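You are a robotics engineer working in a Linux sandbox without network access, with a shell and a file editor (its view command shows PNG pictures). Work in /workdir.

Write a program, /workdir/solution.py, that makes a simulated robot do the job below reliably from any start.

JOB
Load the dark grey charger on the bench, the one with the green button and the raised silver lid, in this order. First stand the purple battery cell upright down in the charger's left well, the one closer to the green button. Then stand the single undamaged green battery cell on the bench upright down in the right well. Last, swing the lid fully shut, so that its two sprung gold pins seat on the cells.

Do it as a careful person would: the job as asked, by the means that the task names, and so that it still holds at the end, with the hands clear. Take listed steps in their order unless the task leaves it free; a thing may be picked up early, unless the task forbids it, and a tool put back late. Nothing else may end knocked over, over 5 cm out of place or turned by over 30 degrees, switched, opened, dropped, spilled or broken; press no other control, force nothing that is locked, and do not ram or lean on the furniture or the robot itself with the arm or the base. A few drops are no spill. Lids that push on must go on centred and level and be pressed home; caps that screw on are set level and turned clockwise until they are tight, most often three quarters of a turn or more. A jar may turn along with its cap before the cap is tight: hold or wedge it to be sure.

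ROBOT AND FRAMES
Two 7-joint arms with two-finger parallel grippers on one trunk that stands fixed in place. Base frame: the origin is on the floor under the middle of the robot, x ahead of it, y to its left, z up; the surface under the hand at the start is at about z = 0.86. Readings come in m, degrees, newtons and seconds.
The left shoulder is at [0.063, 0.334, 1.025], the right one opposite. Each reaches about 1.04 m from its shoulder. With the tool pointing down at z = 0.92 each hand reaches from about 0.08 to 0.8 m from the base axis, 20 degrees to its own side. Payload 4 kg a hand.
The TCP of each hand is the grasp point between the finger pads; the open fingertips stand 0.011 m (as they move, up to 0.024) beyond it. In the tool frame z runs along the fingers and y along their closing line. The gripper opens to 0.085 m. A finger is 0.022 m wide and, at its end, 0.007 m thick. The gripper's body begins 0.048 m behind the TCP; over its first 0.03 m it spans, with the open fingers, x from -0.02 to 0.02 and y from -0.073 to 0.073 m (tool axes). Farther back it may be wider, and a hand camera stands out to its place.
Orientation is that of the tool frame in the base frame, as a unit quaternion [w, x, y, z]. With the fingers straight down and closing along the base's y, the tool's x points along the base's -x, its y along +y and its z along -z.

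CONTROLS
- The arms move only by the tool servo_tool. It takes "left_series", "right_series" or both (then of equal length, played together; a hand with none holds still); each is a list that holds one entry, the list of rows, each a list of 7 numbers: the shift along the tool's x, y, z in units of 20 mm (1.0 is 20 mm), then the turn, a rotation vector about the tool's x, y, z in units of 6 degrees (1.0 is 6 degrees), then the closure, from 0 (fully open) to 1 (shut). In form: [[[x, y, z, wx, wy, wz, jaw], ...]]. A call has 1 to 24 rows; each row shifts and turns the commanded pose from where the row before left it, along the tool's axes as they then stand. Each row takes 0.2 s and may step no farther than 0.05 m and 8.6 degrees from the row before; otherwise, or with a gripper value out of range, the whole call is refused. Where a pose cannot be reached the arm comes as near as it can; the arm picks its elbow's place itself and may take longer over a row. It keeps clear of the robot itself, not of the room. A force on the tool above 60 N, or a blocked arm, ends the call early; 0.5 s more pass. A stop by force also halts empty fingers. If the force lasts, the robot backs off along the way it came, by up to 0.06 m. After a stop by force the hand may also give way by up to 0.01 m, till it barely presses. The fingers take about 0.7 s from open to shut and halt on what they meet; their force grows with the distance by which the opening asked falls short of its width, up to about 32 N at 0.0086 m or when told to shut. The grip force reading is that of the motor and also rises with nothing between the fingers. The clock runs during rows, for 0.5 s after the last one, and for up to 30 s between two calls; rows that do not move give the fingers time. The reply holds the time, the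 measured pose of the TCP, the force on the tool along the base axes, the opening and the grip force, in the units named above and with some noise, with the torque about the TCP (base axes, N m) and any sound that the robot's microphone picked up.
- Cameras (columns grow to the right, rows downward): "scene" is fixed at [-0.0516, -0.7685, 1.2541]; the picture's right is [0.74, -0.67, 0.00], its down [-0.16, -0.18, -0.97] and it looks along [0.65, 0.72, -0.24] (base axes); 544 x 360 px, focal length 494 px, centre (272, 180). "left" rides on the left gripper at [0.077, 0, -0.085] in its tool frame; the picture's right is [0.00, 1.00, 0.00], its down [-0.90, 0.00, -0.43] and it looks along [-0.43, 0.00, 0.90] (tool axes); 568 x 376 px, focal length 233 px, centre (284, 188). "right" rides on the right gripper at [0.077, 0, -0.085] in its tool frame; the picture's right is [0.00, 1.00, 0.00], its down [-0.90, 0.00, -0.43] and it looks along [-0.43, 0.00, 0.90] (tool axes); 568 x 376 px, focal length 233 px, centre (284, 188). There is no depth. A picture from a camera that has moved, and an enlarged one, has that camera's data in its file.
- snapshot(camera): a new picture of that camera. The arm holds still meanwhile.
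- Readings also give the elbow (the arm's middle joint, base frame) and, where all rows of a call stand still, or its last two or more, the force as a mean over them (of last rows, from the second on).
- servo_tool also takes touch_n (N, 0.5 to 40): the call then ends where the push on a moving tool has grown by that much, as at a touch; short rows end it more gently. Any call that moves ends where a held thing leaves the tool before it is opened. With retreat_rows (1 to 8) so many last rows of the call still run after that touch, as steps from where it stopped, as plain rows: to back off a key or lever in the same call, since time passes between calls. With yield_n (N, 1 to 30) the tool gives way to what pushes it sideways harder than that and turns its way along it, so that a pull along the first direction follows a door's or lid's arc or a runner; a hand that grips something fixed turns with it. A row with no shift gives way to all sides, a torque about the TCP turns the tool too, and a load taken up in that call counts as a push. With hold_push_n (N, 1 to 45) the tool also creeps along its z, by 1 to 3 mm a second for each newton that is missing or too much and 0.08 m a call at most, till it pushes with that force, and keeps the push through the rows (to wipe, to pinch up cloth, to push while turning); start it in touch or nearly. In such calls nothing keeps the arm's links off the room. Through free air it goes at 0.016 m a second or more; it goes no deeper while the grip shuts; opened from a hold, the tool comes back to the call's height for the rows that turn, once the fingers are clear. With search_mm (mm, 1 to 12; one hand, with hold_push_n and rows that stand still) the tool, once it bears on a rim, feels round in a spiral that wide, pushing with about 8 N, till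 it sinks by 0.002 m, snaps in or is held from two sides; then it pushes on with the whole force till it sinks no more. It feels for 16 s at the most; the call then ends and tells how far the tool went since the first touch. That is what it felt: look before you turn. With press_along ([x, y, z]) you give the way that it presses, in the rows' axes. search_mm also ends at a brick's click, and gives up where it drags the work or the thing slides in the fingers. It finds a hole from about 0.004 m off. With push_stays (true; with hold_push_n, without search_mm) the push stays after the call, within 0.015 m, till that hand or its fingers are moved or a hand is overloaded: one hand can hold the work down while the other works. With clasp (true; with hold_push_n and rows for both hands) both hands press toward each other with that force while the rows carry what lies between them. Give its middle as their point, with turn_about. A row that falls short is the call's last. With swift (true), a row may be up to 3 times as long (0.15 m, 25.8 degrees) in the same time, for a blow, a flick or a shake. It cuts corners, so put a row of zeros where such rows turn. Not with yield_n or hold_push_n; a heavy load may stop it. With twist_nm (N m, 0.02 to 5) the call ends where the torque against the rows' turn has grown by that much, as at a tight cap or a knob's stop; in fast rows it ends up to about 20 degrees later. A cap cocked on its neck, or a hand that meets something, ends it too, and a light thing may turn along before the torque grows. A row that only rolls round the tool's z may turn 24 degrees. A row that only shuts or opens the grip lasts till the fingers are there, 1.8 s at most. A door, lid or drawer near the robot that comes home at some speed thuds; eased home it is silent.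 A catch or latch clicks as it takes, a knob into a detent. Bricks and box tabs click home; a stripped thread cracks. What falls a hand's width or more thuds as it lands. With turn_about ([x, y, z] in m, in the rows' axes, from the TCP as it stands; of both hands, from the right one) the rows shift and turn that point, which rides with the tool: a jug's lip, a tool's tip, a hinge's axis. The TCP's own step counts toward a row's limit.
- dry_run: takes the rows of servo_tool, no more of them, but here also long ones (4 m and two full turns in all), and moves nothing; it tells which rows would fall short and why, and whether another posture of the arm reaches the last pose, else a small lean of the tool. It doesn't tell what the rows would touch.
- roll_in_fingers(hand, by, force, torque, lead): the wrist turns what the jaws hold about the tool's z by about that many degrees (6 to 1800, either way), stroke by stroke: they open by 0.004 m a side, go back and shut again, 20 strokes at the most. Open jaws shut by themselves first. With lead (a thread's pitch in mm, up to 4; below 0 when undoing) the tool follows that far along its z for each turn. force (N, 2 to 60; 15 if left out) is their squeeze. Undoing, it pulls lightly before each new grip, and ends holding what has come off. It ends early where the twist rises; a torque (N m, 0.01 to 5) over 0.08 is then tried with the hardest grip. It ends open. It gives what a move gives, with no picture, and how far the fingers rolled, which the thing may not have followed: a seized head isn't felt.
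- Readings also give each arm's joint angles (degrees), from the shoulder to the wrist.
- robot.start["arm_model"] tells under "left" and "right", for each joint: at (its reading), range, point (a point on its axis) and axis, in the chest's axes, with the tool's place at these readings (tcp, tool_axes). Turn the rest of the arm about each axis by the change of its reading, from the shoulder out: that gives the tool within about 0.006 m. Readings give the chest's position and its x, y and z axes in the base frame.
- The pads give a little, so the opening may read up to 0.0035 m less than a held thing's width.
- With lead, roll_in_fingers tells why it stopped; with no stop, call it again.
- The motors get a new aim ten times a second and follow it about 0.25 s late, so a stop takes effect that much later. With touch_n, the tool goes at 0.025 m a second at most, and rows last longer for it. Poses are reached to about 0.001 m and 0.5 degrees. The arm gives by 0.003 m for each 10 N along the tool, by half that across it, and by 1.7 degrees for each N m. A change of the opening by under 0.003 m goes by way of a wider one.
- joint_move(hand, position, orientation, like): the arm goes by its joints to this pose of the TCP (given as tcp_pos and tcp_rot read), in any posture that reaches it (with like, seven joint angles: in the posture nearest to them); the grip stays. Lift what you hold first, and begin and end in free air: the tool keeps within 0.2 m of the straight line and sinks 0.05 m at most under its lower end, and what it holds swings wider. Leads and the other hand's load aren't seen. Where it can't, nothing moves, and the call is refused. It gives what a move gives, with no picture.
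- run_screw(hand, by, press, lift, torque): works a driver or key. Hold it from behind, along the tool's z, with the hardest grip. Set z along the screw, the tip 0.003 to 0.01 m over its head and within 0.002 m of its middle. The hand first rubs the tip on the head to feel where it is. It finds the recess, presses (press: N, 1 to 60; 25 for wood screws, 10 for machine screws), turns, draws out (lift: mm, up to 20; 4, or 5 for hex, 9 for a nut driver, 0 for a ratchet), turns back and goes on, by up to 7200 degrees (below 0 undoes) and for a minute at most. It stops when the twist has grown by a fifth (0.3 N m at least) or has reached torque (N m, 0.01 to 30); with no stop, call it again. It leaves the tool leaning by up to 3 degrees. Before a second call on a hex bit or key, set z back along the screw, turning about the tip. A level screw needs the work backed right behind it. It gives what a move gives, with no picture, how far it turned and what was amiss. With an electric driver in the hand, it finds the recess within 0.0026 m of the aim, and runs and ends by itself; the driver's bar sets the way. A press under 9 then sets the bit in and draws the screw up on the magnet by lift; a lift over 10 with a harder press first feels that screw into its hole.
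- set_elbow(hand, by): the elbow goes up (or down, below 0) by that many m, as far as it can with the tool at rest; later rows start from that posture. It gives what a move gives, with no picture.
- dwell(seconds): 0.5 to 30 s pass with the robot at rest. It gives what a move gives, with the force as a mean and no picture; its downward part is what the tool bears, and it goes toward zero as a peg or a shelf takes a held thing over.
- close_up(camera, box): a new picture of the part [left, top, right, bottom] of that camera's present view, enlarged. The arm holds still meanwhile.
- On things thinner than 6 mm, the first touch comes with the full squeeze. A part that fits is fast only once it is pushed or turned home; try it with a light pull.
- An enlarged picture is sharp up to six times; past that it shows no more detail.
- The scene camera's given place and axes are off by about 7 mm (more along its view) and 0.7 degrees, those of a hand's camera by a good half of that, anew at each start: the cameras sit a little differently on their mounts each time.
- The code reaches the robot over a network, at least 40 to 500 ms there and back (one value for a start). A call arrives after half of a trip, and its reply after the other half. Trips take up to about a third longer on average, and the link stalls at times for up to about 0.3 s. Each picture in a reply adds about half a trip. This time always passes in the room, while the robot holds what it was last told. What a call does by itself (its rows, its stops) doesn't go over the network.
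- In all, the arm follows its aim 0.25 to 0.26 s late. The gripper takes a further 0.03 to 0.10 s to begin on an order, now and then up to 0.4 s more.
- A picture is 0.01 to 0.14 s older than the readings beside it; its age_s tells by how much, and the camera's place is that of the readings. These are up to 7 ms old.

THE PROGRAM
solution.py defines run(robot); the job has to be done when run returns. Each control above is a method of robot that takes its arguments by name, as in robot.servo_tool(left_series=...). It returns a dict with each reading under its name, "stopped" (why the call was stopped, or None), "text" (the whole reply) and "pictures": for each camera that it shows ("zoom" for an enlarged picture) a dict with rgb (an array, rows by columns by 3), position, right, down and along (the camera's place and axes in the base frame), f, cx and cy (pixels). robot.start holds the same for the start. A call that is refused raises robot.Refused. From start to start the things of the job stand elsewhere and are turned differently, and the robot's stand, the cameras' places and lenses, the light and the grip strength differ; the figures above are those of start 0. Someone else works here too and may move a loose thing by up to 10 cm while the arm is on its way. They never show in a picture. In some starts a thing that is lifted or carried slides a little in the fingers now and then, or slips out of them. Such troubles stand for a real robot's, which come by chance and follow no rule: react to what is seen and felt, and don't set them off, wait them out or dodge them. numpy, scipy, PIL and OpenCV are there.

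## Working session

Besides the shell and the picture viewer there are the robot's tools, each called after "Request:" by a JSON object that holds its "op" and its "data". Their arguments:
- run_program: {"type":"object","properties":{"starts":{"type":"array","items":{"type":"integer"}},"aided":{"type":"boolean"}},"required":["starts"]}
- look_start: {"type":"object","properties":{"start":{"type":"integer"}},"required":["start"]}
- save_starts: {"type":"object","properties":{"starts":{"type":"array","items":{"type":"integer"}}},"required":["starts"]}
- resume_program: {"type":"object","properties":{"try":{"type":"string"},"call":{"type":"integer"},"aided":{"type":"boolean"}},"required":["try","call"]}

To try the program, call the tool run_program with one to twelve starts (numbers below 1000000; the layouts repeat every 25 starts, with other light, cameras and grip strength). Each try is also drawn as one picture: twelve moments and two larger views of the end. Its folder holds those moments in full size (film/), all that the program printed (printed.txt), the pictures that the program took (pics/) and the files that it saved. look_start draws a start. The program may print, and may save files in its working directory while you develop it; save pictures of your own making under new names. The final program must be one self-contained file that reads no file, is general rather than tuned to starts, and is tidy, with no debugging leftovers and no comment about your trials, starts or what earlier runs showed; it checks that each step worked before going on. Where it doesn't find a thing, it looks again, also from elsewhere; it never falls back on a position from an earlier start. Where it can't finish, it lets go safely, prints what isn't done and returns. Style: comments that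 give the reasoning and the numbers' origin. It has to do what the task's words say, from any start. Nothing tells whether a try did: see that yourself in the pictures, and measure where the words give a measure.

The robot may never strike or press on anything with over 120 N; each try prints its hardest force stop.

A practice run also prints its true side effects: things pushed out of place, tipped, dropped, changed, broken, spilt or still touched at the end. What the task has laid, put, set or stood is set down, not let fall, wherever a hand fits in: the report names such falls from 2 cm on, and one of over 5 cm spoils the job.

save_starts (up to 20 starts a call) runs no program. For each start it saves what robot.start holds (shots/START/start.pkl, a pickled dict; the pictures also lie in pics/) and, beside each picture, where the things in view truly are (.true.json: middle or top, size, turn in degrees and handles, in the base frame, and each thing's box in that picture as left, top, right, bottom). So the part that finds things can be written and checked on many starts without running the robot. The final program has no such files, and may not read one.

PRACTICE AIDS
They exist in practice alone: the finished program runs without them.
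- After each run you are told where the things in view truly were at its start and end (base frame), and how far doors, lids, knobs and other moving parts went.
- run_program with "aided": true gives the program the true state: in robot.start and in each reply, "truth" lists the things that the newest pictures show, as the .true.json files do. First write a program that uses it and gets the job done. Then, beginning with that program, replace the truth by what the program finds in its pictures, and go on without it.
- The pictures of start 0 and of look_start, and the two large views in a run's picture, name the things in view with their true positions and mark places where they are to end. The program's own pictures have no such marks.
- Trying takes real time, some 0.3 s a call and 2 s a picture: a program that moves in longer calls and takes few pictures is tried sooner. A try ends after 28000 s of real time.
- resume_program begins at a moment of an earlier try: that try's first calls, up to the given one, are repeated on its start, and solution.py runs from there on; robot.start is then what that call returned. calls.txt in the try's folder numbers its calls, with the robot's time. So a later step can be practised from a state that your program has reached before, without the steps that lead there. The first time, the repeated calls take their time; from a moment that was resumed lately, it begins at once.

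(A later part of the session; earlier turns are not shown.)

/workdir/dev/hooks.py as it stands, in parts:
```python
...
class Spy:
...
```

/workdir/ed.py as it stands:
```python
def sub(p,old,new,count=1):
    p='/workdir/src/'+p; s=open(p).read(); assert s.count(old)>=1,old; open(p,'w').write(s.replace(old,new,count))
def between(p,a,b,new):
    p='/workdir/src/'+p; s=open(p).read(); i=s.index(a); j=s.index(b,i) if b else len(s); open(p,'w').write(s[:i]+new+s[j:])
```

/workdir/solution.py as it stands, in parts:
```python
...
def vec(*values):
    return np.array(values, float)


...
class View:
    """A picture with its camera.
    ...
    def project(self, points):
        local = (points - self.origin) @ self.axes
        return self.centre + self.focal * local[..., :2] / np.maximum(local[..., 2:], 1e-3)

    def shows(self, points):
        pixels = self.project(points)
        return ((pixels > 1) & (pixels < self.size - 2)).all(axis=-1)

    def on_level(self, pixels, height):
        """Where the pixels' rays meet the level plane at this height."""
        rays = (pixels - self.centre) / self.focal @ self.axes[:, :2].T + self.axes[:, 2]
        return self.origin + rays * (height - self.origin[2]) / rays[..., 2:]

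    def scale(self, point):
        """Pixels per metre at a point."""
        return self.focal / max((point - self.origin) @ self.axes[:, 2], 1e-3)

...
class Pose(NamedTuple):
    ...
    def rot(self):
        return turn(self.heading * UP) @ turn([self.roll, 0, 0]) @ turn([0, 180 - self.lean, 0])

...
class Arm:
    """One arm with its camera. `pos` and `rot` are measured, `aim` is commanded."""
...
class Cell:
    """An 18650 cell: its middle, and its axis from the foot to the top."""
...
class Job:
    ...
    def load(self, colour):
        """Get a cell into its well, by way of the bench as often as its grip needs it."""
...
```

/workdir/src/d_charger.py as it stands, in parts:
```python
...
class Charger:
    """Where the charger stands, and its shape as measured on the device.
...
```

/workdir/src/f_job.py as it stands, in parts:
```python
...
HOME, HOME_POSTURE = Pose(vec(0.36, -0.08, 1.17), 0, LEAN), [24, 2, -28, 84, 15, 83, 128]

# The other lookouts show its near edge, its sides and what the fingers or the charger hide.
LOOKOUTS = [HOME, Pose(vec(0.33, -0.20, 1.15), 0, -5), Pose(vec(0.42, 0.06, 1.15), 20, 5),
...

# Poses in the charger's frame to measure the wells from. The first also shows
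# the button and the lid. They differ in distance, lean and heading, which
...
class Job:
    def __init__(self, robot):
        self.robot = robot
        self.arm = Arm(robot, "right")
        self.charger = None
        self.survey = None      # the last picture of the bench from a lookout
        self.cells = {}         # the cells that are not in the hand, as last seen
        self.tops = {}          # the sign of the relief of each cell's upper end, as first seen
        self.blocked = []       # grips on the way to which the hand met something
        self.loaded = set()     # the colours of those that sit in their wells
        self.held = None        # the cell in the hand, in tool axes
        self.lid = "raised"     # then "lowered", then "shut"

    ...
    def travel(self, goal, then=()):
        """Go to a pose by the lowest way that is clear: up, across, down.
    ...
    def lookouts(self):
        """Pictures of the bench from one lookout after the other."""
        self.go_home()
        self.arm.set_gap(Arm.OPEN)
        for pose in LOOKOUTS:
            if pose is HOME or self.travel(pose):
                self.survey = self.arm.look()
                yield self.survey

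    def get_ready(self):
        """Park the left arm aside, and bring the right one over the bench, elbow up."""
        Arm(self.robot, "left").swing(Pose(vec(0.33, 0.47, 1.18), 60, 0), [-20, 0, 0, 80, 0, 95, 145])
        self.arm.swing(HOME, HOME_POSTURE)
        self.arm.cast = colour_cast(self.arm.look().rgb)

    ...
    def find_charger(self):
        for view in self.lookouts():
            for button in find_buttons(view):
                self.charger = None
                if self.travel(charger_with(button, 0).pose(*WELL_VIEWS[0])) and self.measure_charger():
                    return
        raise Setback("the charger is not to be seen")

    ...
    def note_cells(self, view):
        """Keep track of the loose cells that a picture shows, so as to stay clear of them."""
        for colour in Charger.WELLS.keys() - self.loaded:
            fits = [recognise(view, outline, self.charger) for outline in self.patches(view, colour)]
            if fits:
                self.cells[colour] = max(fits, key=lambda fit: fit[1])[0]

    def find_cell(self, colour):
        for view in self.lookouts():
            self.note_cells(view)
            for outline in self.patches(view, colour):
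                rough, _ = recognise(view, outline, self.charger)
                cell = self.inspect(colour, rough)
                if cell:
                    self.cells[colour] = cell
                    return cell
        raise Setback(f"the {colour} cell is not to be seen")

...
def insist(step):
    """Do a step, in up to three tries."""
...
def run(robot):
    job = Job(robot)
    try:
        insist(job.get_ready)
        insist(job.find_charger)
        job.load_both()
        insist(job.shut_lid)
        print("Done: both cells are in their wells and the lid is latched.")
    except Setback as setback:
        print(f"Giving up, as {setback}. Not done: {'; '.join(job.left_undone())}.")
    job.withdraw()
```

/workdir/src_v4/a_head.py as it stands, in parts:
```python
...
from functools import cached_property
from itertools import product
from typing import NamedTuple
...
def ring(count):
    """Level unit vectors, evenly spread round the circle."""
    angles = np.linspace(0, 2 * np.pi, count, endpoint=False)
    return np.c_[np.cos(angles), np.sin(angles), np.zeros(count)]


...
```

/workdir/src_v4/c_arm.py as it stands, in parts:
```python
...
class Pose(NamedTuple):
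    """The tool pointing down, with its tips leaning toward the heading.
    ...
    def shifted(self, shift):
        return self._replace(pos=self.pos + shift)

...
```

```bash
cd /workdir && ls runs/029_start100/ && ls runs/029_start100/pics | wc -l && ls runs/029_start100/pics/*.png | sed -n 1,200p | xargs -n1 basename | tr '\n' ' ' && sed -n 175,215p runs/029_start100/calls.txt | cut -c1-170
```

```text
calls.txt
film
film.png
pics
printed.txt
solution.py
204
000_left.png 000_right.png 000_scene.png 004_right.png 008_right.png 012_right.png 015_zoom.png 019_zoom.png 022_zoom.png 026_zoom.png 032_right.png 036_right.png 037_zoom.png 041_zoom.png 047_zoom.png 054_zoom.png 061_zoom.png 068_right.png 071_right.png 072_zoom.png 083_zoom.png 092_zoom.png 100_zoom.png 104_zoom.png 115_zoom.png 121_zoom.png 134_right.png 139_right.png 140_zoom.png 149_zoom.png 159_zoom.png 167_zoom.png 170_zoom.png 176_zoom.png 185_right.png 189_right.png 190_zoom.png 195_zoom.png 199_zoom.png 206_zoom.png 209_zoom.png 216_zoom.png 221_right.png 224_right.png 228_right.png 231_right.png 234_right.png 239_right.png 243_right.png 246_right.png 250_right.png 253_right.png 259_right.png 262_right.png 266_right.png 269_right.png 272_right.png 278_right.png 281_right.png 284_right.png 287_right.png 291_right.png 296_right.png 299_right.png 303_right.png 307_right.png 312_right.png 317_right.png 320_right.png 324_right.png 327_right.png 331_right.png 336_right.png 339_right.png 342_right.png 346_right.png 349_right.png 355_right.png 358_right.png 362_right.png 365_right.png 368_right.png 374_right.png 377_right.png 381_right.png 384_right.png 388_right.png 393_right.png 397_right.png 401_right.png 405_right.png 409_right.png 414_right.png 417_right.png 421_right.png 424_right.png 427_right.png 433_right.png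 436_right.png 440_right.png 444_right.png 447_right.png 175 285.1 s servo_tool
176 285.5 s close_up
177 289.7 s servo_tool
178 291.0 s servo_tool
179 292.9 s servo_tool
180 293.4 s dry_run
181 294.5 s servo_tool
182 294.9 s close_up
183 295.6 s dry_run
184 298.6 s servo_tool
185 300.7 s joint_move
186 302.4 s servo_tool
187 302.8 s snapshot
188 303.4 s dry_run
189 305.2 s servo_tool
190 305.6 s snapshot
191 306.2 s dry_run
192 309.5 s servo_tool
193 309.9 s snapshot
194 310.6 s dry_run
195 314.3 s servo_tool
196 314.7 s snapshot
197 315.3 s dry_run
198 317.5 s servo_tool
199 317.9 s snapshot
200 319.2 s servo_tool
201 319.7 s dry_run
202 322.1 s servo_tool
203 323.6 s joint_move
204 324.0 s snapshot
205 324.6 s dry_run
206 326.4 s servo_tool
207 326.8 s snapshot
208 327.4 s dry_run
209 330.7 s servo_tool
210 331.2 s snapshot
211 331.9 s dry_run
212 335.6 s servo_tool
213 336.7 s servo_tool
214 337.1 s snapshot
215 337.7 s dry_run
```

View /workdir/runs/029_start100/film.png

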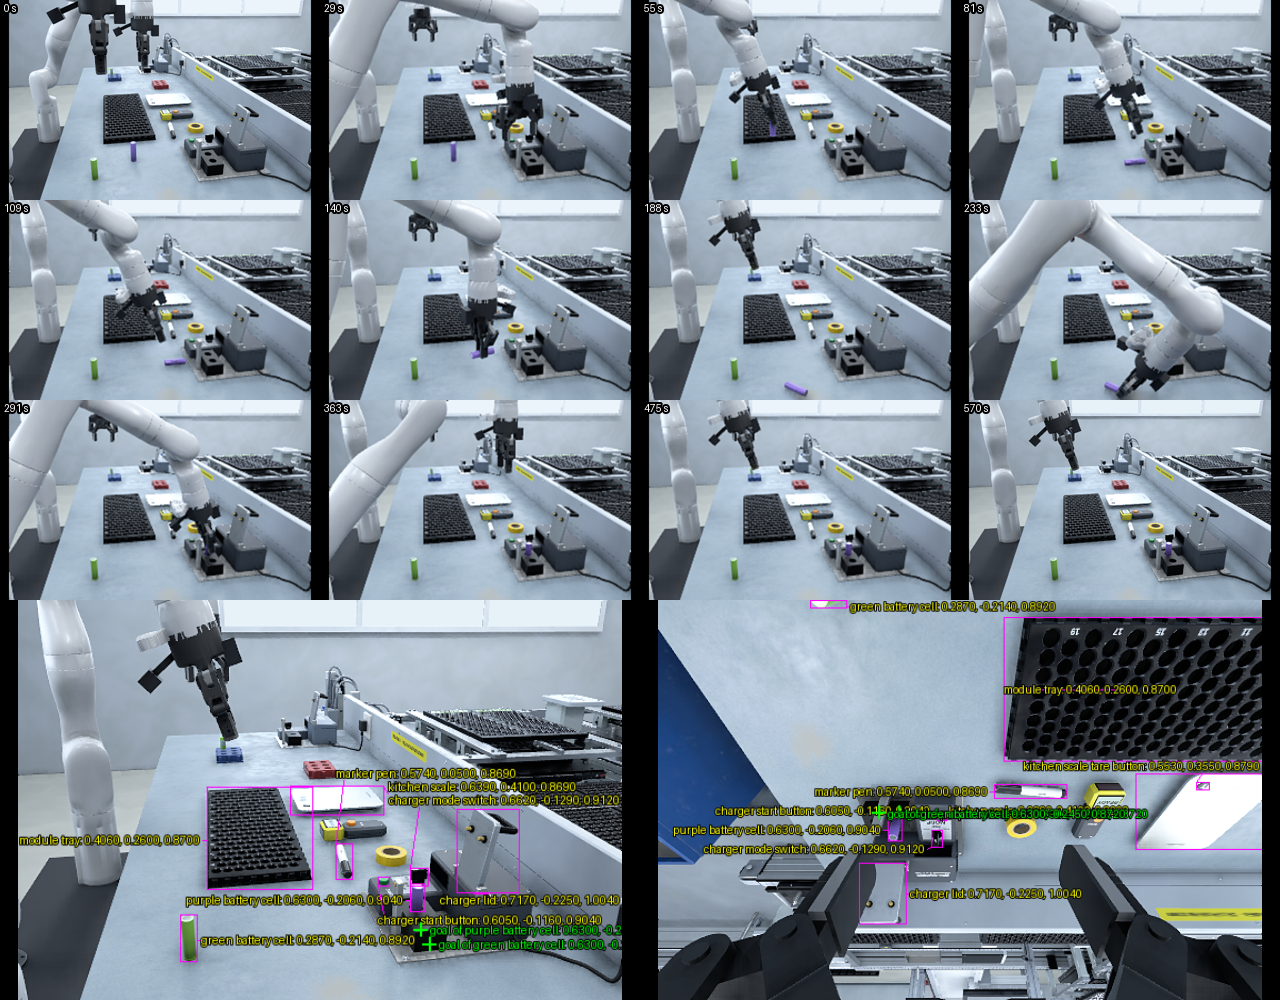

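```bash
cd /workdir && python3 - <<'EOF'
import cv2, numpy as np
ims=[cv2.imread(f'runs/029_start100/pics/{n}_right.png') for n in ('221','224','228','231','234','004')]
cv2.imwrite('pics/s100.png', np.vstack([np.hstack(ims[:2]),np.hstack(ims[2:4]),np.hstack(ims[4:])]))
EOF
```

```text
(no output)
```

View /workdir/pics/s100.png

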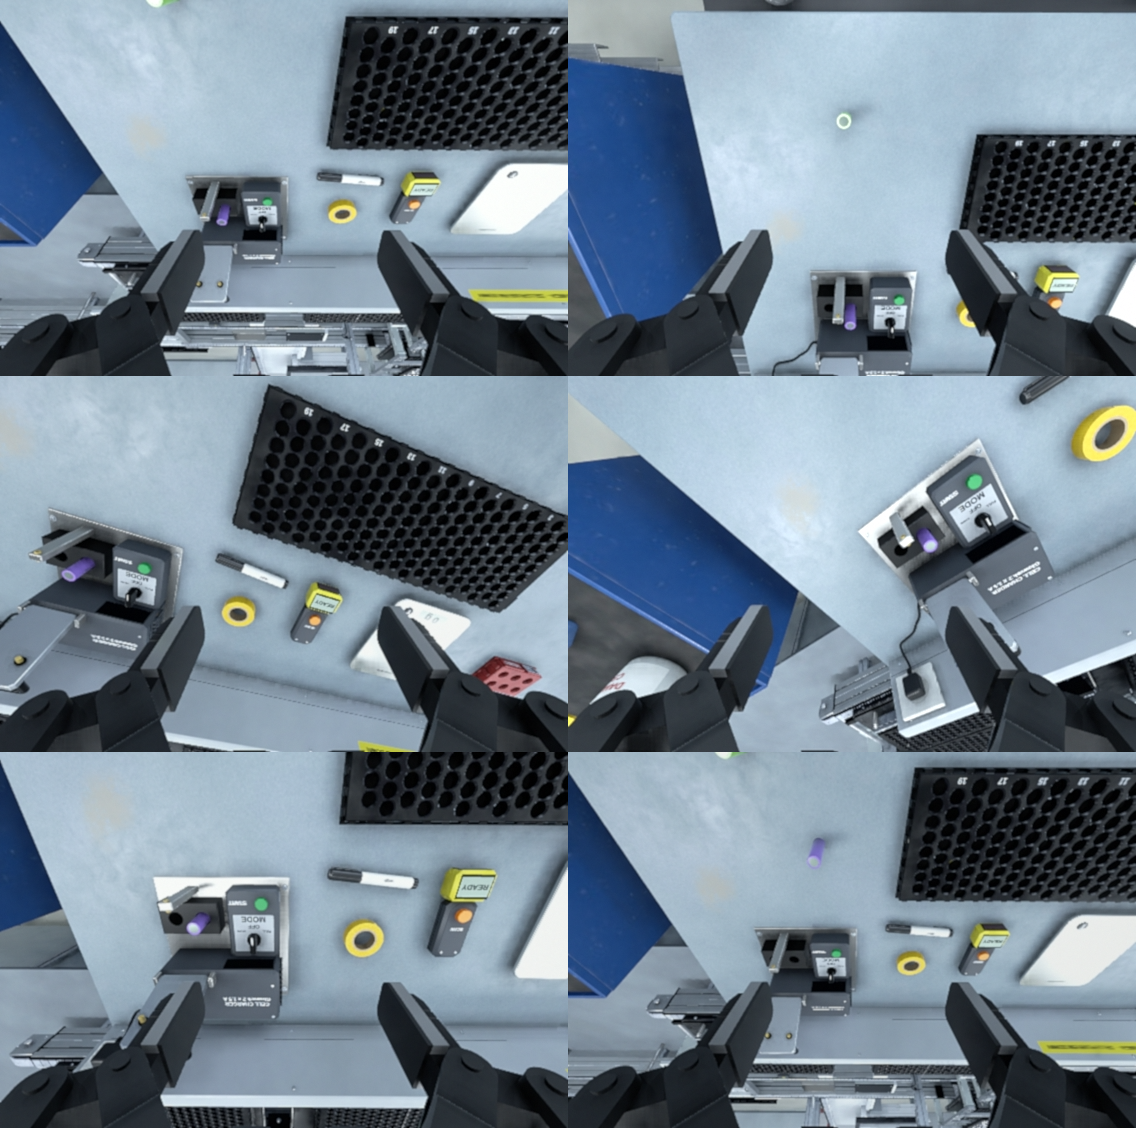

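```bash
cd /workdir && cat > cover.py <<'EOF'
import pickle, glob, json, sys, numpy as np, cv2
import solution as S
from solution import Pose, vec, View, Cell
st=pickle.load(open(sorted(glob.glob('shots/*/start.pkl'))[0],'rb'))
class R: start=st
arm=S.Arm(R,'right')
fing=cv2.imread('runs/029_start100/pics/224_right.png').mean(axis=2)<70
mask=np.zeros((376,568),np.uint8)
cv2.fillPoly(mask,[np.array([(0,325),(40,312),(95,292),(130,288),(180,228),(207,228),(207,285),(170,330),(150,376),(0,376)]),
                   np.array([(568,325),(530,312),(480,292),(450,288),(405,228),(376,228),(376,285),(415,330),(435,376),(568,376)])],1)
def view_at(p):
    c=arm.camera
    return View(c|{'position':p.pos+p.rot@c['position']}|{k:p.rot@c[k] for k in('right','down','along')})
xs=np.arange(0.16,0.80,0.02); ys=np.arange(0.36,-0.56,-0.02)
def good(p):
    v=view_at(p); out=np.zeros((len(xs),len(ys)),int)
    for i,x in enumerate(xs):
        for j,y in enumerate(ys):
            c=Cell(vec(x,y,0.8925))
            if not v.shows(c.rims).all(): continue
            px=v.project(c.rims).astype(int)
            if mask[px[:,1],px[:,0]].mean()>0.2: continue
            d=v.origin-c.centre
            if np.degrees(np.arctan2(np.hypot(*d[:2]),d[2]))<13: continue
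            if v.scale(c.centre)*0.018<7: continue
            out[i,j]=1
    return out
def show(L):
    tot=sum(good(p) for p in L)
    print('     '+''.join('|' if abs(round(y*100))%10==0 else ' ' for y in ys),' y from +0.36 to -0.54')
    for i in range(len(xs))[::-1]: print('%.2f'%xs[i],''.join(str(n) if n else '.' for n in tot[i]))
if __name__=='__main__':
    show(S.LOOKOUTS)
    v=View({**json.load(open('runs/029_start100/pics/224_right.json')),'rgb':np.zeros((376,568,3))})
    print('near edge',v.on_level(np.array([[104,13.],[560,13],[150,250]]),0.86))
EOF
python3 cover.py
python3 - <<'EOF'
import glob,json,numpy as np
P=[]
for f in glob.glob('/workdir/shots/*/pics/*scene*.true.json'):
    d=json.load(open(f)); d=d if isinstance(d,list) else d.get('things',d)
    P.append((f.split('/')[3],[(t['name'],t.get('middle') or t.get('top')) for t in d if 'cell' in t['name'] or 'left charger well' in t['name']]))
seen=set()
for s,t in sorted(P,key=lambda p:int(p[0])):
    if int(s)%25 in seen: continue
    seen.add(int(s)%25); print(s,t)
EOF
```

```text
        |    |    |    |    |    |    |    |    |    y from +0.36 to -0.54
0.78 2222222222111223333333344444422333433333332222
0.76 3333322222222234444444455555544334433444433333
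0.74 3333332222222224444444455555544344333444333332
0.72 3333333222223334444444555555555444334444333332
0.70 2333333322223333454444555555555444344443333322
0.68 2333333332222333354444555555555444444433333322
0.66 1233333333333333354445555555555554444433333222
0.64 1133333333333333444455555555555554444333333221
0.62 1114443333333333444555555555555554443333332211
0.60 1113444433333333344555555555555554443333322111
0.58 1111444444333333334454445555555554443333321111
0.56 1111344444444333333434444555555544433333222222
0.54 1111144444444443333224444455555544433333233333
0.52 2211234444444443333223444444444544433332333333
0.50 2222224444444444333223344344444444433333333332
0.48 1222223444444444433223334344444444333333333322
0.46 1222222444444444443223333344444344333433333222
0.44 1122222333333334444433333444444344444333333222
0.42 1112222233333333333333333333333233333333332222
0.40 1111222233333322222333333333332333333333322222
0.38 1111122233333322222233333332223333333333222222
0.36 1111112223333222222223333222222333333332222222
0.34 1111112223333222222223222222122223333322222222
0.32 1111111222333222222211111211111222333322222222
0.30 1111111111222211111111111.......11122222222222
0.28 1111111111122211111111111.......11112222222111
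0.26 .11111111111111111111111.........1111222111111
0.24 ..111111...11111111111111.......11111111111111
0.22 ....1.......1111111111111.......1111111111111.
0.20 ............11111111111111.....11111111111111.
0.18 .............1111111111111111111111111111111..
0.16 ..............................................
near edge [[ 0.1474895  -0.44501704  0.86      ]
 [ 0.14753161  0.17793028  0.86      ]
 [ 0.53034353 -0.45887699  0.86      ]]
0 [('purple battery cell', None), ('left charger well', [0.63, -0.205, 0.872]), ('green battery cell', None)]
1 [('purple battery cell', None), ('left charger well', [0.68, -0.055, 0.872]), ('green battery cell', None)]
2 [('purple battery cell', None), ('left charger well', [0.68, -0.055, 0.872]), ('green battery cell', None)]
3 [('purple battery cell', None), ('left charger well', [0.68, -0.105, 0.872]), ('green battery cell', None)]
4 [('purple battery cell', None), ('left charger well', [0.68, -0.055, 0.872]), ('green battery cell', None)]
5 [('purple battery cell', None), ('left charger well', [0.63, -0.105, 0.872]), ('green battery cell', None)]
6 [('purple battery cell', None), ('left charger well', [0.63, -0.105, 0.872]), ('green battery cell', None)]
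7 [('purple battery cell', None), ('left charger well', [0.68, -0.055, 0.872]), ('green battery cell', None)]
8 [('purple battery cell', None), ('left charger well', [0.68, -0.055, 0.872]), ('green battery cell', None)]
9 [('purple battery cell', None), ('left charger well', [0.73, -0.055, 0.872]), ('green battery cell', None)]
10 [('purple battery cell', None), ('left charger well', [0.73, -0.055, 0.872]), ('green battery cell', None)]
11 [('purple battery cell', None), ('left charger well', [0.63, -0.105, 0.872]), ('green battery cell', None)]
12 [('purple battery cell', None), ('left charger well', [0.68, -0.005, 0.872]), ('green battery cell', None)]
```

```bash
cd /workdir && cat > cover2.py <<'EOF'
from cover import *
L=[S.HOME, Pose(vec(0.30,-0.02,1.15),0,-5), Pose(vec(0.30,-0.30,1.15),0,-5), Pose(vec(0.42,0.06,1.15),20,5),
   Pose(vec(0.52,-0.25,1.15),-40,5), Pose(vec(0.58,-0.08,1.15),0,0), Pose(vec(0.42,-0.16,1.15),0,-25)]
show(L[:3]); show(L)
EOF
python3 cover2.py; ls dev; cat dev/hooks.py | head -60
```

```text
        |    |    |    |    |    |    |    |    |    y from +0.36 to -0.54
0.78 ..............................................
0.76 11111......11111111111111111111......111111111
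0.74 1111121111112222222333333333333211111222222222
0.72 1111122111112222222333333333333211112222222222
0.70 1111112211112222222233333333333111122222222221
0.68 1111112221111222222233333333333111222222222221
0.66 1111111222222222222223333333332222222222222211
0.64 1111111122222222222222333333322222222222222111
0.62 1111111112222222222222233333222222222222221111
0.60 1111111122222222222222223333222222222222221221
0.58 1111111112332222222222223332222222222222222211
0.56 1111111112233322222222222332222222222233322211
0.54 2221111112233333322222222322222222223333222211
0.52 2222211111223333333222222222222223333333222111
0.50 222222111122333333332222222222223333333322211.
0.48 12222221111233333333322222222223333333332211.1
0.46 1222222211123333333333222122223333333332221.11
0.44 1122222221113333333333322122233333333332211111
0.42 1112222222113333333333332222333333333333211111
0.40 1111222222223333333333333333333333333333311111
0.38 1111122222222333333333333333333333333333111111
0.36 1111112222222333333333333333333333333332111111
0.34 1111112222222233333333333333333333333321111111
0.32 1111111222222233333322222333333333333321111111
0.30 1111111111111122211111222222222111112211111111
0.28 .111111111111112111111122222221111111211111111
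0.26 .111111111111112111111122222221111111211111111
0.24 ..1111111111111.111111112222211111111.11111111
0.22 ..11111111111111111111122222221111111111111111
0.20 ...1111111111111.1111112222222111111.111111111
0.18 ...1111111111111.1111112222222111111.111111111
0.16 ...1111111111111121112222222222211111111111111
        |    |    |    |    |    |    |    |    |    y from +0.36 to -0.54
0.78 2222222222111112222222233333311222322222222222
0.76 3333322222222223333333344444433223322333333333
0.74 3333343333333334444555566666655444333444444443
0.72 3333344333334444444555666666666544334444444443
0.70 2333334433334444454455666666666444344444444432
0.68 2333334443333444454455666666666444444444444432
0.66 1233333444444444454446666666665554444444444322
0.64 1133333344444444665566777777766665544444444221
0.62 1113333334444444566666677777666665544444442211
0.60 1113333344444444466666667777666665444444432221
0.58 1111333334554444446665557776666664444444432211
0.56 1111333444455544444655555776666654444455432322
0.54 2221133445565555544345555666666644445555344433
0.52 3322323444556655555344555555555645555565444333
0.50 3333333444556655555444455455555555555665444332
0.48 2333333444456665555454445455555655556655443323
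0.46 2333333544456666555455443244456555566654443233
0.44 2233333443335556666655533344456566666554433333
0.42 2223333444335555555555543333445455555555433333
0.40 2222333444445544444555444444443555555555533333
0.38 2222233444444544444455444443334555555555333333
0.36 2222223444444444444445444333333555555554333333
0.34 2222223444444344444445433333334445555543333333
0.32 2222222444444344444433332333344444555543333333
0.30 2222222333333333322222333333333222234433333333
0.28 1222222333333323222222233333332222223433333222
0.26 .222222333322223222222233333332222222433222222
0.24 ..22222322222221222222223333322222222122222222
0.22 ..11211222222222222222233333332222222222222222
0.20 ...1111222222222122222233333332222221222222222
0.18 ...1111222222222122222233333332222221222222222
0.16 ...1111222222222232223333333333322222222222222
deep.py
drop.py
drop2.py
dry.py
far.py
flip.py
grip.py
hooks.py
lid.py
lying.py
reach.py
resume.py
slip.py


# ---- dev hooks
import pickle,time,traceback,functools
np.set_printoptions(precision=1,suppress=True,linewidth=200)
LOG=open('log.txt','w'); FITS=[]; ST={'t':0,'truth':{}, 'n':0,'depth':0}
def log(*a): print(f"{ST['n']:3d} {ST['t']:6.1f}",' '*ST['depth'],*a,file=LOG,flush=True)
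def fmt(x):
    if isinstance(x,Cell): return f"Cell({x.centre*1000} ax {np.round(x.axis*100)} tilt {x.tilt:.1f})"
    if isinstance(x,Pose): return f"Pose({x.pos*1000},{x.heading:.0f},{x.lean:.0f})"
    if isinstance(x,(View,Job)): return ''
    if isinstance(x,(list,tuple)): return '['+','.join(fmt(y) for y in x[:3])+']'
    if isinstance(x,np.ndarray): return str(x.shape) if x.size>6 else str(x*1000)
    if isinstance(x,float): return f'{x:.4g}'
    return str(x)[:40]
def trace(owner,name):
    f=getattr(owner,name)
    def g(*a,**k):
        log('>',name,*[fmt(x) for x in a]); ST['depth']+=1
        try: r=f(*a,**k)
        except Exception as e: ST['depth']-=1; log('!',name,repr(e)); raise
        ST['depth']-=1
        if r is not None: log('<',name,fmt(r))
        return r
    setattr(owner,name,g)
for n in 'travel find_charger find_cell inspect right_way_up look_again go_above pick grip_has_changed insert put_down free_hand is_seated swing_lid press_lid let_go stand_up'.split(): trace(Job,n)
_fit=fit_cell
def fit_cell(view,outline,guesses,spread,axes=np.eye(3)):
    c,s=_fit(view,outline,guesses,spread,axes)
    if view.focal>260:
        FITS.append((ST['n'],view.picture,view.cast,MOUNT[0],outline,c.centre,c.axis,s,spread,dict(ST['truth'])))
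        t=[v for k,v in ST['truth'].items() if 'battery' in k]
        t=min(t,key=lambda t:distance(c.centre,t['centre'])) if t else None
        log('fit',fmt(c),f'{s:.2f}',*(('err',(c.centre-t['centre'])*1000,'tilt',t['tilt']) if t else ()))
    return c,s
MOUNT=[np.zeros(6)]
_fc=fit_charger
def fit_charger(*a):
    r=_fc(*a); MOUNT[0]=r[1]; log('charger',r[0].origin*1000,round(r[0].heading,2),r[1][:3]*1000,r[1][3:]*10,round(r[2]*1000,3)); return r
_la=lid_angle
def lid_angle(*a):
    r=_la(*a); log('lid angle',r); return r
_rel=relief
def relief(*a):
    r=_rel(*a); log('relief',round(float(r),3)); return r
class Spy:
    def __init__(s,robot): s.robot=robot; s.start=robot.start; s.Refused=robot.Refused
    def __getattr__(s,name):
        def call(**k):
            r=getattr(s.robot,name)(**k); ST['n']+=1; ST['t']=r.get('time',ST['t'])
            if name in('snapshot','close_up'): ST['truth']={t['name']:t for t in r.get('truth',[])}
            if name=='dry_run' and 'short' in r['text']: log('dry:',r['text'][29:130])
            if name=='servo_tool':
                o={a:b for a,b in k.items() if 'series' not in a and a!='press_along'}
                x=[l for l in r['text'].split('\n') if any(w in l for w in('heard','reach','stopped','search','left the'))]
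                if o or x: log('servo',o,np.array(r['right_tcp_pos'])*1000,'F',np.array(r['right_contact_force']),r['right_finger_gap'],' | '.join(x)[:200])
            return r
        return call
_run=run
def run(robot):
```

```bash
cd /workdir && python3 - <<'EOF'
from ed import sub, between
between('f_job.py','# The other lookouts show','# Poses in the charger\'s frame to measure','''# Together the lookouts show a cell anywhere in reach from two sides or more,
# clear of the fingers. One view is too few: from right above, a standing cell
# is a thin ring, which a glint may wash out.
LOOKOUTS = [HOME, *(Pose(vec(x, y, 1.15), heading, lean) for x, y, heading, lean in [
    (0.30, -0.02, 0, -5), (0.30, -0.30, 0, -5), (0.42, -0.16, 0, -25),
    (0.42, 0.06, 20, 5), (0.58, -0.08, 0, 0), (0.52, -0.25, -40, 5)])]

''')
sub('f_job.py','''        self.cells = {}         # the cells''','''        self.shifts = cycle(0.03 * ring(5))     # so that no search repeats the one before
        self.cells = {}         # the cells''')
sub('f_job.py','''        for pose in LOOKOUTS:
            if pose is HOME or self.travel(pose):
''','''        shift = next(self.shifts)
        for pose in LOOKOUTS:
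            if pose is HOME or self.travel(pose.shifted(shift)):
''')
sub('f_job.py','''    def find_cell(self, colour):
''','''    def note_both_cells(self):
        """Look round till both cells have been seen, before the hand goes down between them."""
        for view in self.lookouts():
            self.note_cells(view)
            if self.cells.keys() == Charger.WELLS.keys():
                return

    def find_cell(self, colour):
''')
sub('f_job.py','''        insist(job.find_charger)
''','''        insist(job.find_charger)
        insist(job.note_both_cells)
''')
sub('a_head.py','from itertools import product','from itertools import cycle, product')
EOF
python3 - <<'EOF'
import glob,json,collections
c=collections.Counter()
for f in glob.glob('/workdir/shots/*/pics/*.true.json'):
    d=json.load(open(f)); d=d if isinstance(d,list) else d.get('things',d)
    for t in d: c[t['name']]+=1
print(c)
EOF
cat > dev/look.py <<'EOF'

def run(robot):
    job = Job(Spy(robot))
    job.get_ready(); job.find_charger()
    for _ in range(5):
        seen=[]
        for view in job.lookouts():
            job.cells={}
            job.note_cells(view)
            seen.append(''.join(k[0] for k in sorted(job.cells)) or '-')
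        print(len(seen), seen)
EOF
python3 mk.py all dev/hooks.py dev/look.py; sed -n 60,90p dev/hooks.py
```

```text
Counter({'purple battery cell': 39, 'left charger well': 39, 'green battery cell': 39, 'right charger well': 39, 'charger lid': 39, 'charger start button': 33, 'charger mode switch': 27, 'tin lid': 27, 'sponge': 27, 'quarantine tin': 24, 'marker pen': 15, 'module tray': 9, 'scan button': 3})
def run(robot):
    t=time.process_time()
    try: globals().get('test',_run)(Spy(robot))
    except Exception: log(traceback.format_exc()); print(traceback.format_exc()[-600:])
    finally: log('cpu',round(time.process_time()-t,1)); pickle.dump(FITS,open('fits.pkl','wb'))
```

Request:
{"op": "run_program", "data": {"starts": [100], "aided": true}}

```text
start 100: the program ran to its end; ended at 166 s after 129 calls; force stops 0; side effects: none; picture: runs/030_start100/film.png
truly, at the start (base frame, m): purple battery cell middle [0.406, -0.136, 0.892], turned 25.0 degrees; left charger well top [0.63, -0.205, 0.872], turned 180.0 degrees; green battery cell middle [0.287, -0.214, 0.892], turned -109.0 degrees; right charger well top [0.63, -0.245, 0.872], turned 180.0 degrees; charger lid middle [0.717, -0.225, 1.004], turned to 100.0 degrees (shut 0.0, open 100.0); marker pen middle [0.574, 0.05, 0.869], turned -96.0 degrees; charger start button middle [0.605, -0.116, 0.904], slid to -0.0 (shut 0.0, open 0.004); charger mode switch middle [0.662, -0.129, 0.912], turned to 0.0 degrees (shut -60.0, open 60.0); insulating tape middle [0.674, 0.05, 0.869], turned 180.0 degrees; scan button middle [0.626, 0.19, 0.89], slid to -0.0 (shut 0.0, open 0.004); code reader middle [0.632, 0.19, 0.876], turned 180.0 degrees; module tray middle [0.406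, 0.26, 0.87], turned 180.0 degrees
truly, at the end (base frame, m): purple battery cell middle [0.406, -0.136, 0.892], turned 25.0 degrees; left charger well top [0.63, -0.205, 0.872], turned 180.0 degrees; green battery cell middle [0.287, -0.214, 0.892], turned -109.0 degrees; right charger well top [0.63, -0.245, 0.872], turned 180.0 degrees; charger lid middle [0.717, -0.225, 1.004], turned to 100.0 degrees (shut 0.0, open 100.0); charger right contact pin middle [0.706, -0.245, 1.026], slid to -0.0 (shut 0.0, open 0.004); charger left contact pin middle [0.706, -0.205, 1.026], slid to -0.0 (shut 0.0, open 0.004); charger start button middle [0.605, -0.116, 0.904], slid to -0.0 (shut 0.0, open 0.004); charger mode switch middle [0.662, -0.129, 0.912], turned to 0.0 degrees (shut -60.0, open 60.0); module tray middle [0.406, 0.26, 0.87], turned 180.0 degrees; cell charger plug middle [0.866, -0.38, 0.955], turned -90.0 degrees; kitchen scale tare button middle [0.553, 0.355, 0.879], slid to -0.0 (shut 0.0, open 0.002); cell charger cord middle [0.82, -0.338, 0.875]; marker pen middle [0.574, 0.05, 0.869], turned -96.0 degrees; insulating tape middle [0.674, 0.05, 0.869], turned 180.0 degrees; kitchen scale middle [0.639, 0.41, 0.869], turned -90.0 degrees
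truly, parts that move: charger lid turns from 0 (shut) to 100 (open) degrees: 100 at the start, 100 to 100 on the way, 100 at the end; charger start button slides from 0 (shut) to 4 (open) mm: -0 at the start, -0 to -0 on the way, -0 at the end; charger mode switch turns from -60 (shut) to 60 (open) degrees: 0 at the start, 0 to 0 on the way, 0 at the end; scan button slides from 0 (shut) to 4 (open) mm: -0 at the start, -0 to -0 on the way, -0 at the end; kitchen scale tare button slides from 0 (shut) to 2 (open) mm: -0 at the start, -0 to -0 on the way, -0 at the end; charger left contact pin slides from 0 (shut) to 4 (open) mm: -0 at the start, -0 to -0 on the way, -0 at the end; charger right contact pin slides from 0 (shut) to 4 (open) mm: -0 at the start, -0 to -0 on the way, -0 at the end
5 ['p', 'gp', 'gp', 'p', '-']
7 ['p', 'gp', 'gp', 'gp', 'p', 'p', 'p']
7 ['p', 'gp', 'gp', 'gp', 'p', 'p', '-']
6 ['p', 'gp', 'gp', 'p', '-', '-']
5 ['p', 'gp', 'gp', 'p', '-']
```

```bash
cd /workdir && grep -n -B1 "dry:" runs/030_start100/log.txt | cut -c1-190 | head -24
```

```text
21- 33   43.2  > travel  Pose([ 429.3 -131.5 1150. ],0,-25)
22: 34   43.2   dry: row 3, 4 (row 3: joint 6 at its end (1 is at the shoulder); short by 0.021 m and 2.0 degrees; no clea
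--
26- 37   49.2  > travel  Pose([ 589.3  -51.5 1150. ],0,0)
27: 38   49.2   dry: row 4, 5 (row 4: joint 6 at its end (1 is at the shoulder); short by 0.024 m and 2.0 degrees; no clea
--
65-101  129.4  > travel  Pose([ 429.3 -188.5 1150. ],0,-25)
66:102  129.4   dry: row 3, 4 (row 3: joint 6 at its end (1 is at the shoulder); short by 0.021 m and 2.0 degrees; no clea
--
80-121  155.6  > travel  Pose([ 450. -160. 1150.],0,-25)
81:122  155.6   dry: row 3, 4 (row 3: joint 6 at its end (1 is at the shoulder); short by 0.031 m and 3.0 degrees; no clea
--
85-125  160.3  > travel  Pose([ 610.  -80. 1150.],0,0)
86:126  160.3   dry: row 4, 5 (row 4: joint 6 at its end (1 is at the shoulder); short by 0.024 m and 2.0 degrees; no clea
```

View /workdir/runs/029_start108/film.png

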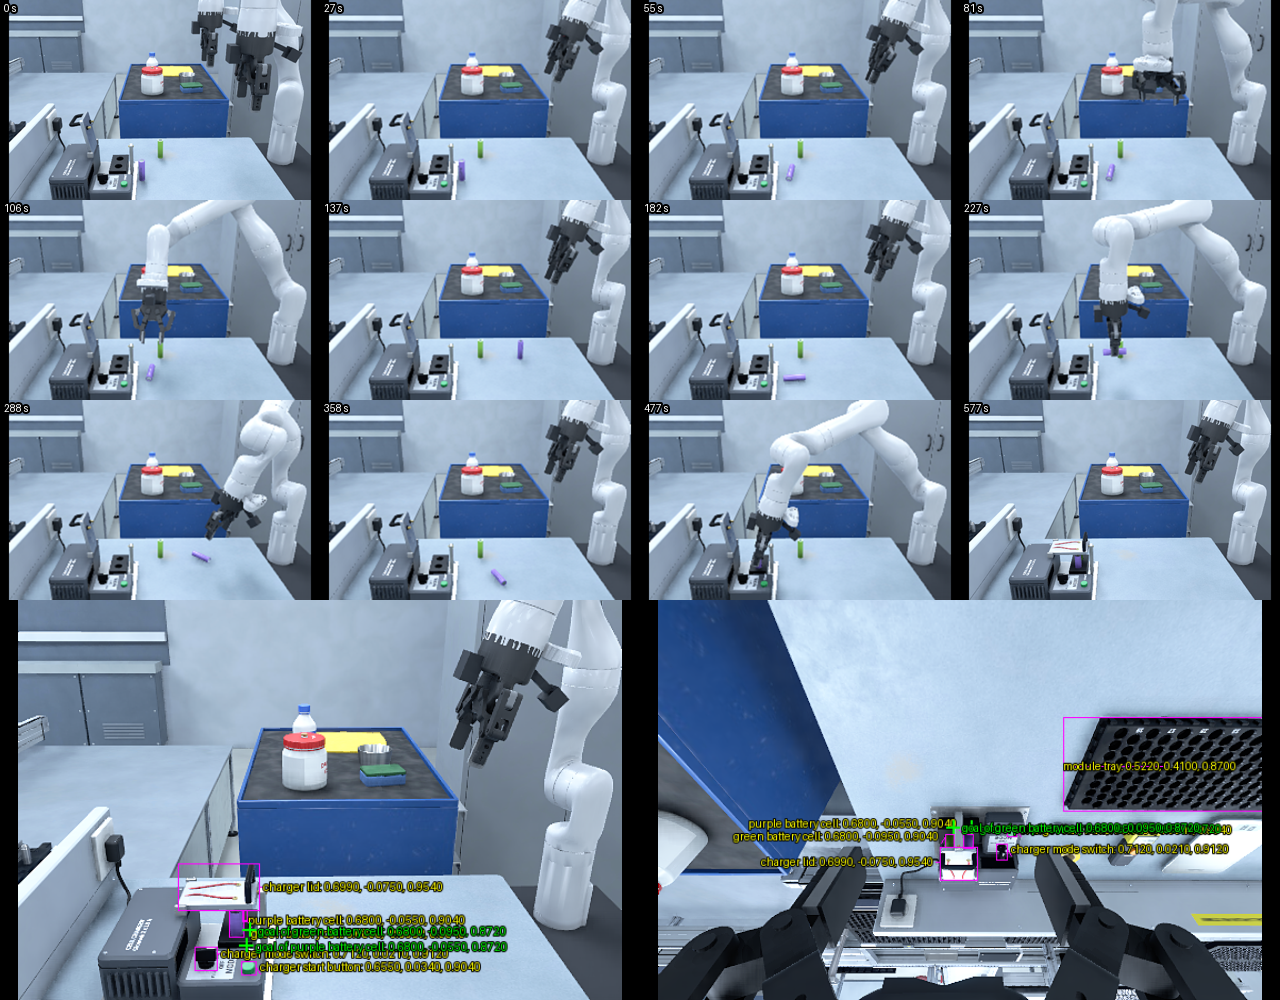

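```bash
cd /workdir && python3 - <<'EOF'
from ed import sub
sub('f_job.py','''Pose(vec(x, y, 1.15), heading, lean)''','''Pose(vec(x, y, 1.13), heading, lean)''')
sub('f_job.py','''(0.42, -0.16, 0, -25),
    (0.42, 0.06, 20, 5), (0.58, -0.08, 0, 0),''','''(0.41, -0.16, 0, -20),
    (0.42, 0.06, 20, 5), (0.57, -0.08, 0, 5),''')
EOF
python3 mk.py all && python3 cover.py | head -34 && python3 mk.py all dev/hooks.py
```

```text
        |    |    |    |    |    |    |    |    |    y from +0.36 to -0.54
0.78 2222222222111112212222223333311123222222222222
0.76 3333322222222223323333344444422233222333333332
0.74 3333332222222223323333344444333332222333333332
0.72 2333333222223333323333444444444332223333333322
0.70 2233334433334444434455666666666443344444444332
0.68 2233334443333444444455666666666443444444444332
0.66 1223333444444444565557777777776665554444443322
0.64 1123333344444444565556777777766655544444433221
0.62 1112333334444444465566677777766655544444433211
0.60 1111233334444444456666677777666655444444331111
0.58 1111233433544444445666667776666654444444312112
0.56 1111123444455444444566666776666644444443423222
0.54 2111122444466554444445555766666544444545442233
0.52 3322112444456655554344555565556544455655443333
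0.50 3333332344456665555444455355555555556554443332
0.48 2333333344446666555454445355555555556554433322
0.46 2333333334445666665455444345556555665554433232
0.44 2233333343333555555555544223454455555554333332
0.42 2223333344333555555555553223454555555554333332
0.40 2222333344444454444555544444444555555554433332
0.38 2222233344444444444455544443335555555554333332
0.36 2222223344444344444455543333334455555553333332
0.34 1222223344444334444444433333334445555533333332
0.32 1222222344444334444433322333334444555533333332
0.30 1122222233333322332223332222233322244333333211
0.28 .122222223333222322222333333333222224333222211
0.26 ..22222223222222222222233333332222221222222211
0.24 ...1222212222222122222233333332222221222222211
0.22 ...1111112222222122222233333332222221222222211
0.20 ....111112222222112222233333332222211222222211
0.18 ....111112222222212222333333333222212222222211
0.16 .....1111111111111.112222222222211.11111111111
near edge [[ 0.1474895  -0.44501704  0.86      ]
```

Request:
{"op": "run_program", "data": {"starts": [100,108], "aided": true}}

```text
start 100: the program ran to its end; ended at 309 s after 197 calls; force stops 0; side effects: none; picture: runs/031_start100/film.png
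truly, at the start (base frame, m): purple battery cell middle [0.406, -0.136, 0.892], turned 25.0 degrees; left charger well top [0.63, -0.205, 0.872], turned 180.0 degrees; green battery cell middle [0.287, -0.214, 0.892], turned -109.0 degrees; right charger well top [0.63, -0.245, 0.872], turned 180.0 degrees; charger lid middle [0.717, -0.225, 1.004], turned to 100.0 degrees (shut 0.0, open 100.0); marker pen middle [0.574, 0.05, 0.869], turned -96.0 degrees; charger start button middle [0.605, -0.116, 0.904], slid to -0.0 (shut 0.0, open 0.004); charger mode switch middle [0.662, -0.129, 0.912], turned to 0.0 degrees (shut -60.0, open 60.0); insulating tape middle [0.674, 0.05, 0.869], turned 180.0 degrees; scan button middle [0.626, 0.19, 0.89], slid to -0.0 (shut 0.0, open 0.004); code reader middle [0.632, 0.19, 0.876], turned 180.0 degrees; module tray middle [0.406, 0.26, 0.87], turned 180.0 degrees
truly, at the end (base frame, m): purple battery cell middle [0.629, -0.206, 0.904], turned 26.0 degrees; left charger well top [0.63, -0.205, 0.872], turned 180.0 degrees; green battery cell middle [0.63, -0.246, 0.904], turned -110.0 degrees; right charger well top [0.63, -0.245, 0.872], turned 180.0 degrees; charger lid middle [0.649, -0.225, 0.954], turned to -0.0 degrees (shut 0.0, open 100.0); charger start button middle [0.605, -0.116, 0.904], slid to -0.0 (shut 0.0, open 0.004); module tray middle [0.406, 0.26, 0.87], turned 180.0 degrees; marker pen middle [0.574, 0.05, 0.869], turned -96.0 degrees; kitchen scale tare button middle [0.553, 0.355, 0.879], slid to -0.0 (shut 0.0, open 0.002); charger mode switch middle [0.662, -0.129, 0.912], turned to 0.0 degrees (shut -60.0, open 60.0); kitchen scale middle [0.639, 0.41, 0.869], turned -90.0 degrees
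truly, parts that move: charger lid turns from 0 (shut) to 100 (open) degrees: 100 at the start, -0 to 100 on the way, -0 at the end; charger start button slides from 0 (shut) to 4 (open) mm: -0 at the start, -0 to -0 on the way, -0 at the end; charger mode switch turns from -60 (shut) to 60 (open) degrees: 0 at the start, 0 to 0 on the way, 0 at the end; scan button slides from 0 (shut) to 4 (open) mm: -0 at the start, -0 to -0 on the way, -0 at the end; kitchen scale tare button slides from 0 (shut) to 2 (open) mm: -0 at the start, -0 to -0 on the way, -0 at the end; charger left contact pin slides from 0 (shut) to 4 (open) mm: -0 at the start, -0 to 2.5 on the way, 2.4 at the end; charger right contact pin slides from 0 (shut) to 4 (open) mm: -0 at the start, -0 to 2.4 on the way, 2.4 at the end
Trying again: the cell slipped out.
Done: both cells are in their wells and the lid is latched.

start 108: the program ran to its end; ended at 165 s after 120 calls; force stops 0; side effects: none; picture: runs/031_start108/film.png
truly, at the start (base frame, m): purple battery cell middle [0.611, -0.044, 0.892], turned 151.0 degrees; left charger well top [0.68, -0.055, 0.872], turned 180.0 degrees; green battery cell middle [0.554, -0.165, 0.892], turned -90.0 degrees; right charger well top [0.68, -0.095, 0.872], turned 180.0 degrees; charger lid middle [0.767, -0.075, 1.004], turned to 100.0 degrees (shut 0.0, open 100.0); charger start button middle [0.655, 0.034, 0.904], slid to -0.0 (shut 0.0, open 0.004); tin lid middle [0.58, -0.55, 1.068], turned -90.0 degrees; sponge middle [0.4, -0.57, 0.976]; quarantine tin middle [0.58, -0.55, 1.014], turned -90.0 degrees; charger mode switch middle [0.712, 0.021, 0.912], turned to 0.0 degrees (shut -60.0, open 60.0);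 marker pen middle [0.69, 0.2, 0.869], turned -96.0 degrees
truly, at the end (base frame, m): purple battery cell middle [0.68, -0.055, 0.904], turned 151.0 degrees; left charger well top [0.68, -0.055, 0.872], turned 180.0 degrees; green battery cell middle [0.68, -0.095, 0.904], turned -89.0 degrees; right charger well top [0.68, -0.095, 0.872], turned 180.0 degrees; charger lid middle [0.699, -0.075, 0.954], turned to -0.0 degrees (shut 0.0, open 100.0); module tray middle [0.522, 0.41, 0.87], turned 180.0 degrees; charger start button middle [0.655, 0.034, 0.904], slid to -0.0 (shut 0.0, open 0.004); charger mode switch middle [0.712, 0.021, 0.912], turned to 0.0 degrees (shut -60.0, open 60.0)
truly, parts that move: charger lid turns from 0 (shut) to 100 (open) degrees: 100 at the start, -0 to 100 on the way, -0 at the end; charger start button slides from 0 (shut) to 4 (open) mm: -0 at the start, -0 to -0 on the way, -0 at the end; charger mode switch turns from -60 (shut) to 60 (open) degrees: 0 at the start, 0 to 0 on the way, 0 at the end; charger right contact pin slides from 0 (shut) to 4 (open) mm: -0 at the start, -0 to 2.5 on the way, 2.4 at the end; charger left contact pin slides from 0 (shut) to 4 (open) mm: -0 at the start, -0 to 2.5 on the way, 2.4 at the end; scan button slides from 0 (shut) to 4 (open) mm: -0 at the start, -0 to -0 on the way, -0 at the end
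Done: both cells are in their wells and the lid is latched.
```

```bash
cd /workdir && sed -n 40,62p runs/029_start100/calls.txt | tr '\n' ';'; echo; grep -n "" runs/029_start108/calls.txt | sed -n 105,135p | cut -d: -f2- | tr '\n' ';'; echo; cat > solution.py <<'EOF'
def run(robot):
    print(robot.start["text"][:700])
EOF
```

```text
40 53.3 s servo_tool;41 53.8 s dry_run;42 55.4 s servo_tool;43 57.9 s servo_tool;44 59.8 s servo_tool;45 60.2 s close_up;46 63.8 s servo_tool;47 65.3 s servo_tool;48 66.4 s servo_tool;49 66.8 s dry_run;50 68.2 s servo_tool;51 68.6 s close_up;52 69.2 s dry_run;53 72.3 s servo_tool;54 74.0 s joint_move;55 75.5 s servo_tool;56 75.9 s snapshot;57 76.7 s dry_run;58 79.4 s servo_tool;59 79.9 s snapshot;60 80.8 s close_up;61 81.7 s dry_run;62 84.4 s servo_tool;
105 148.7 s servo_tool;106 152.8 s servo_tool;107 153.1 s close_up;108 154.7 s servo_tool;109 155.0 s dry_run;110 156.4 s servo_tool;111 158.8 s servo_tool;112 159.9 s servo_tool;113 160.2 s close_up;114 163.8 s servo_tool;115 165.2 s servo_tool;116 166.2 s servo_tool;117 166.5 s dry_run;118 167.8 s servo_tool;119 168.1 s close_up;120 168.6 s dry_run;121 171.6 s servo_tool;122 172.7 s joint_move;123 174.3 s servo_tool;124 174.5 s snapshot;125 175.4 s dry_run;126 177.8 s servo_tool;127 178.1 s snapshot;128 178.9 s close_up;129 179.7 s dry_run;130 182.4 s servo_tool;131 183.4 s joint_move;132 183.8 s dry_run;133 189.4 s servo_tool;134 191.7 s servo_tool;135 192.0 s close_up;
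```

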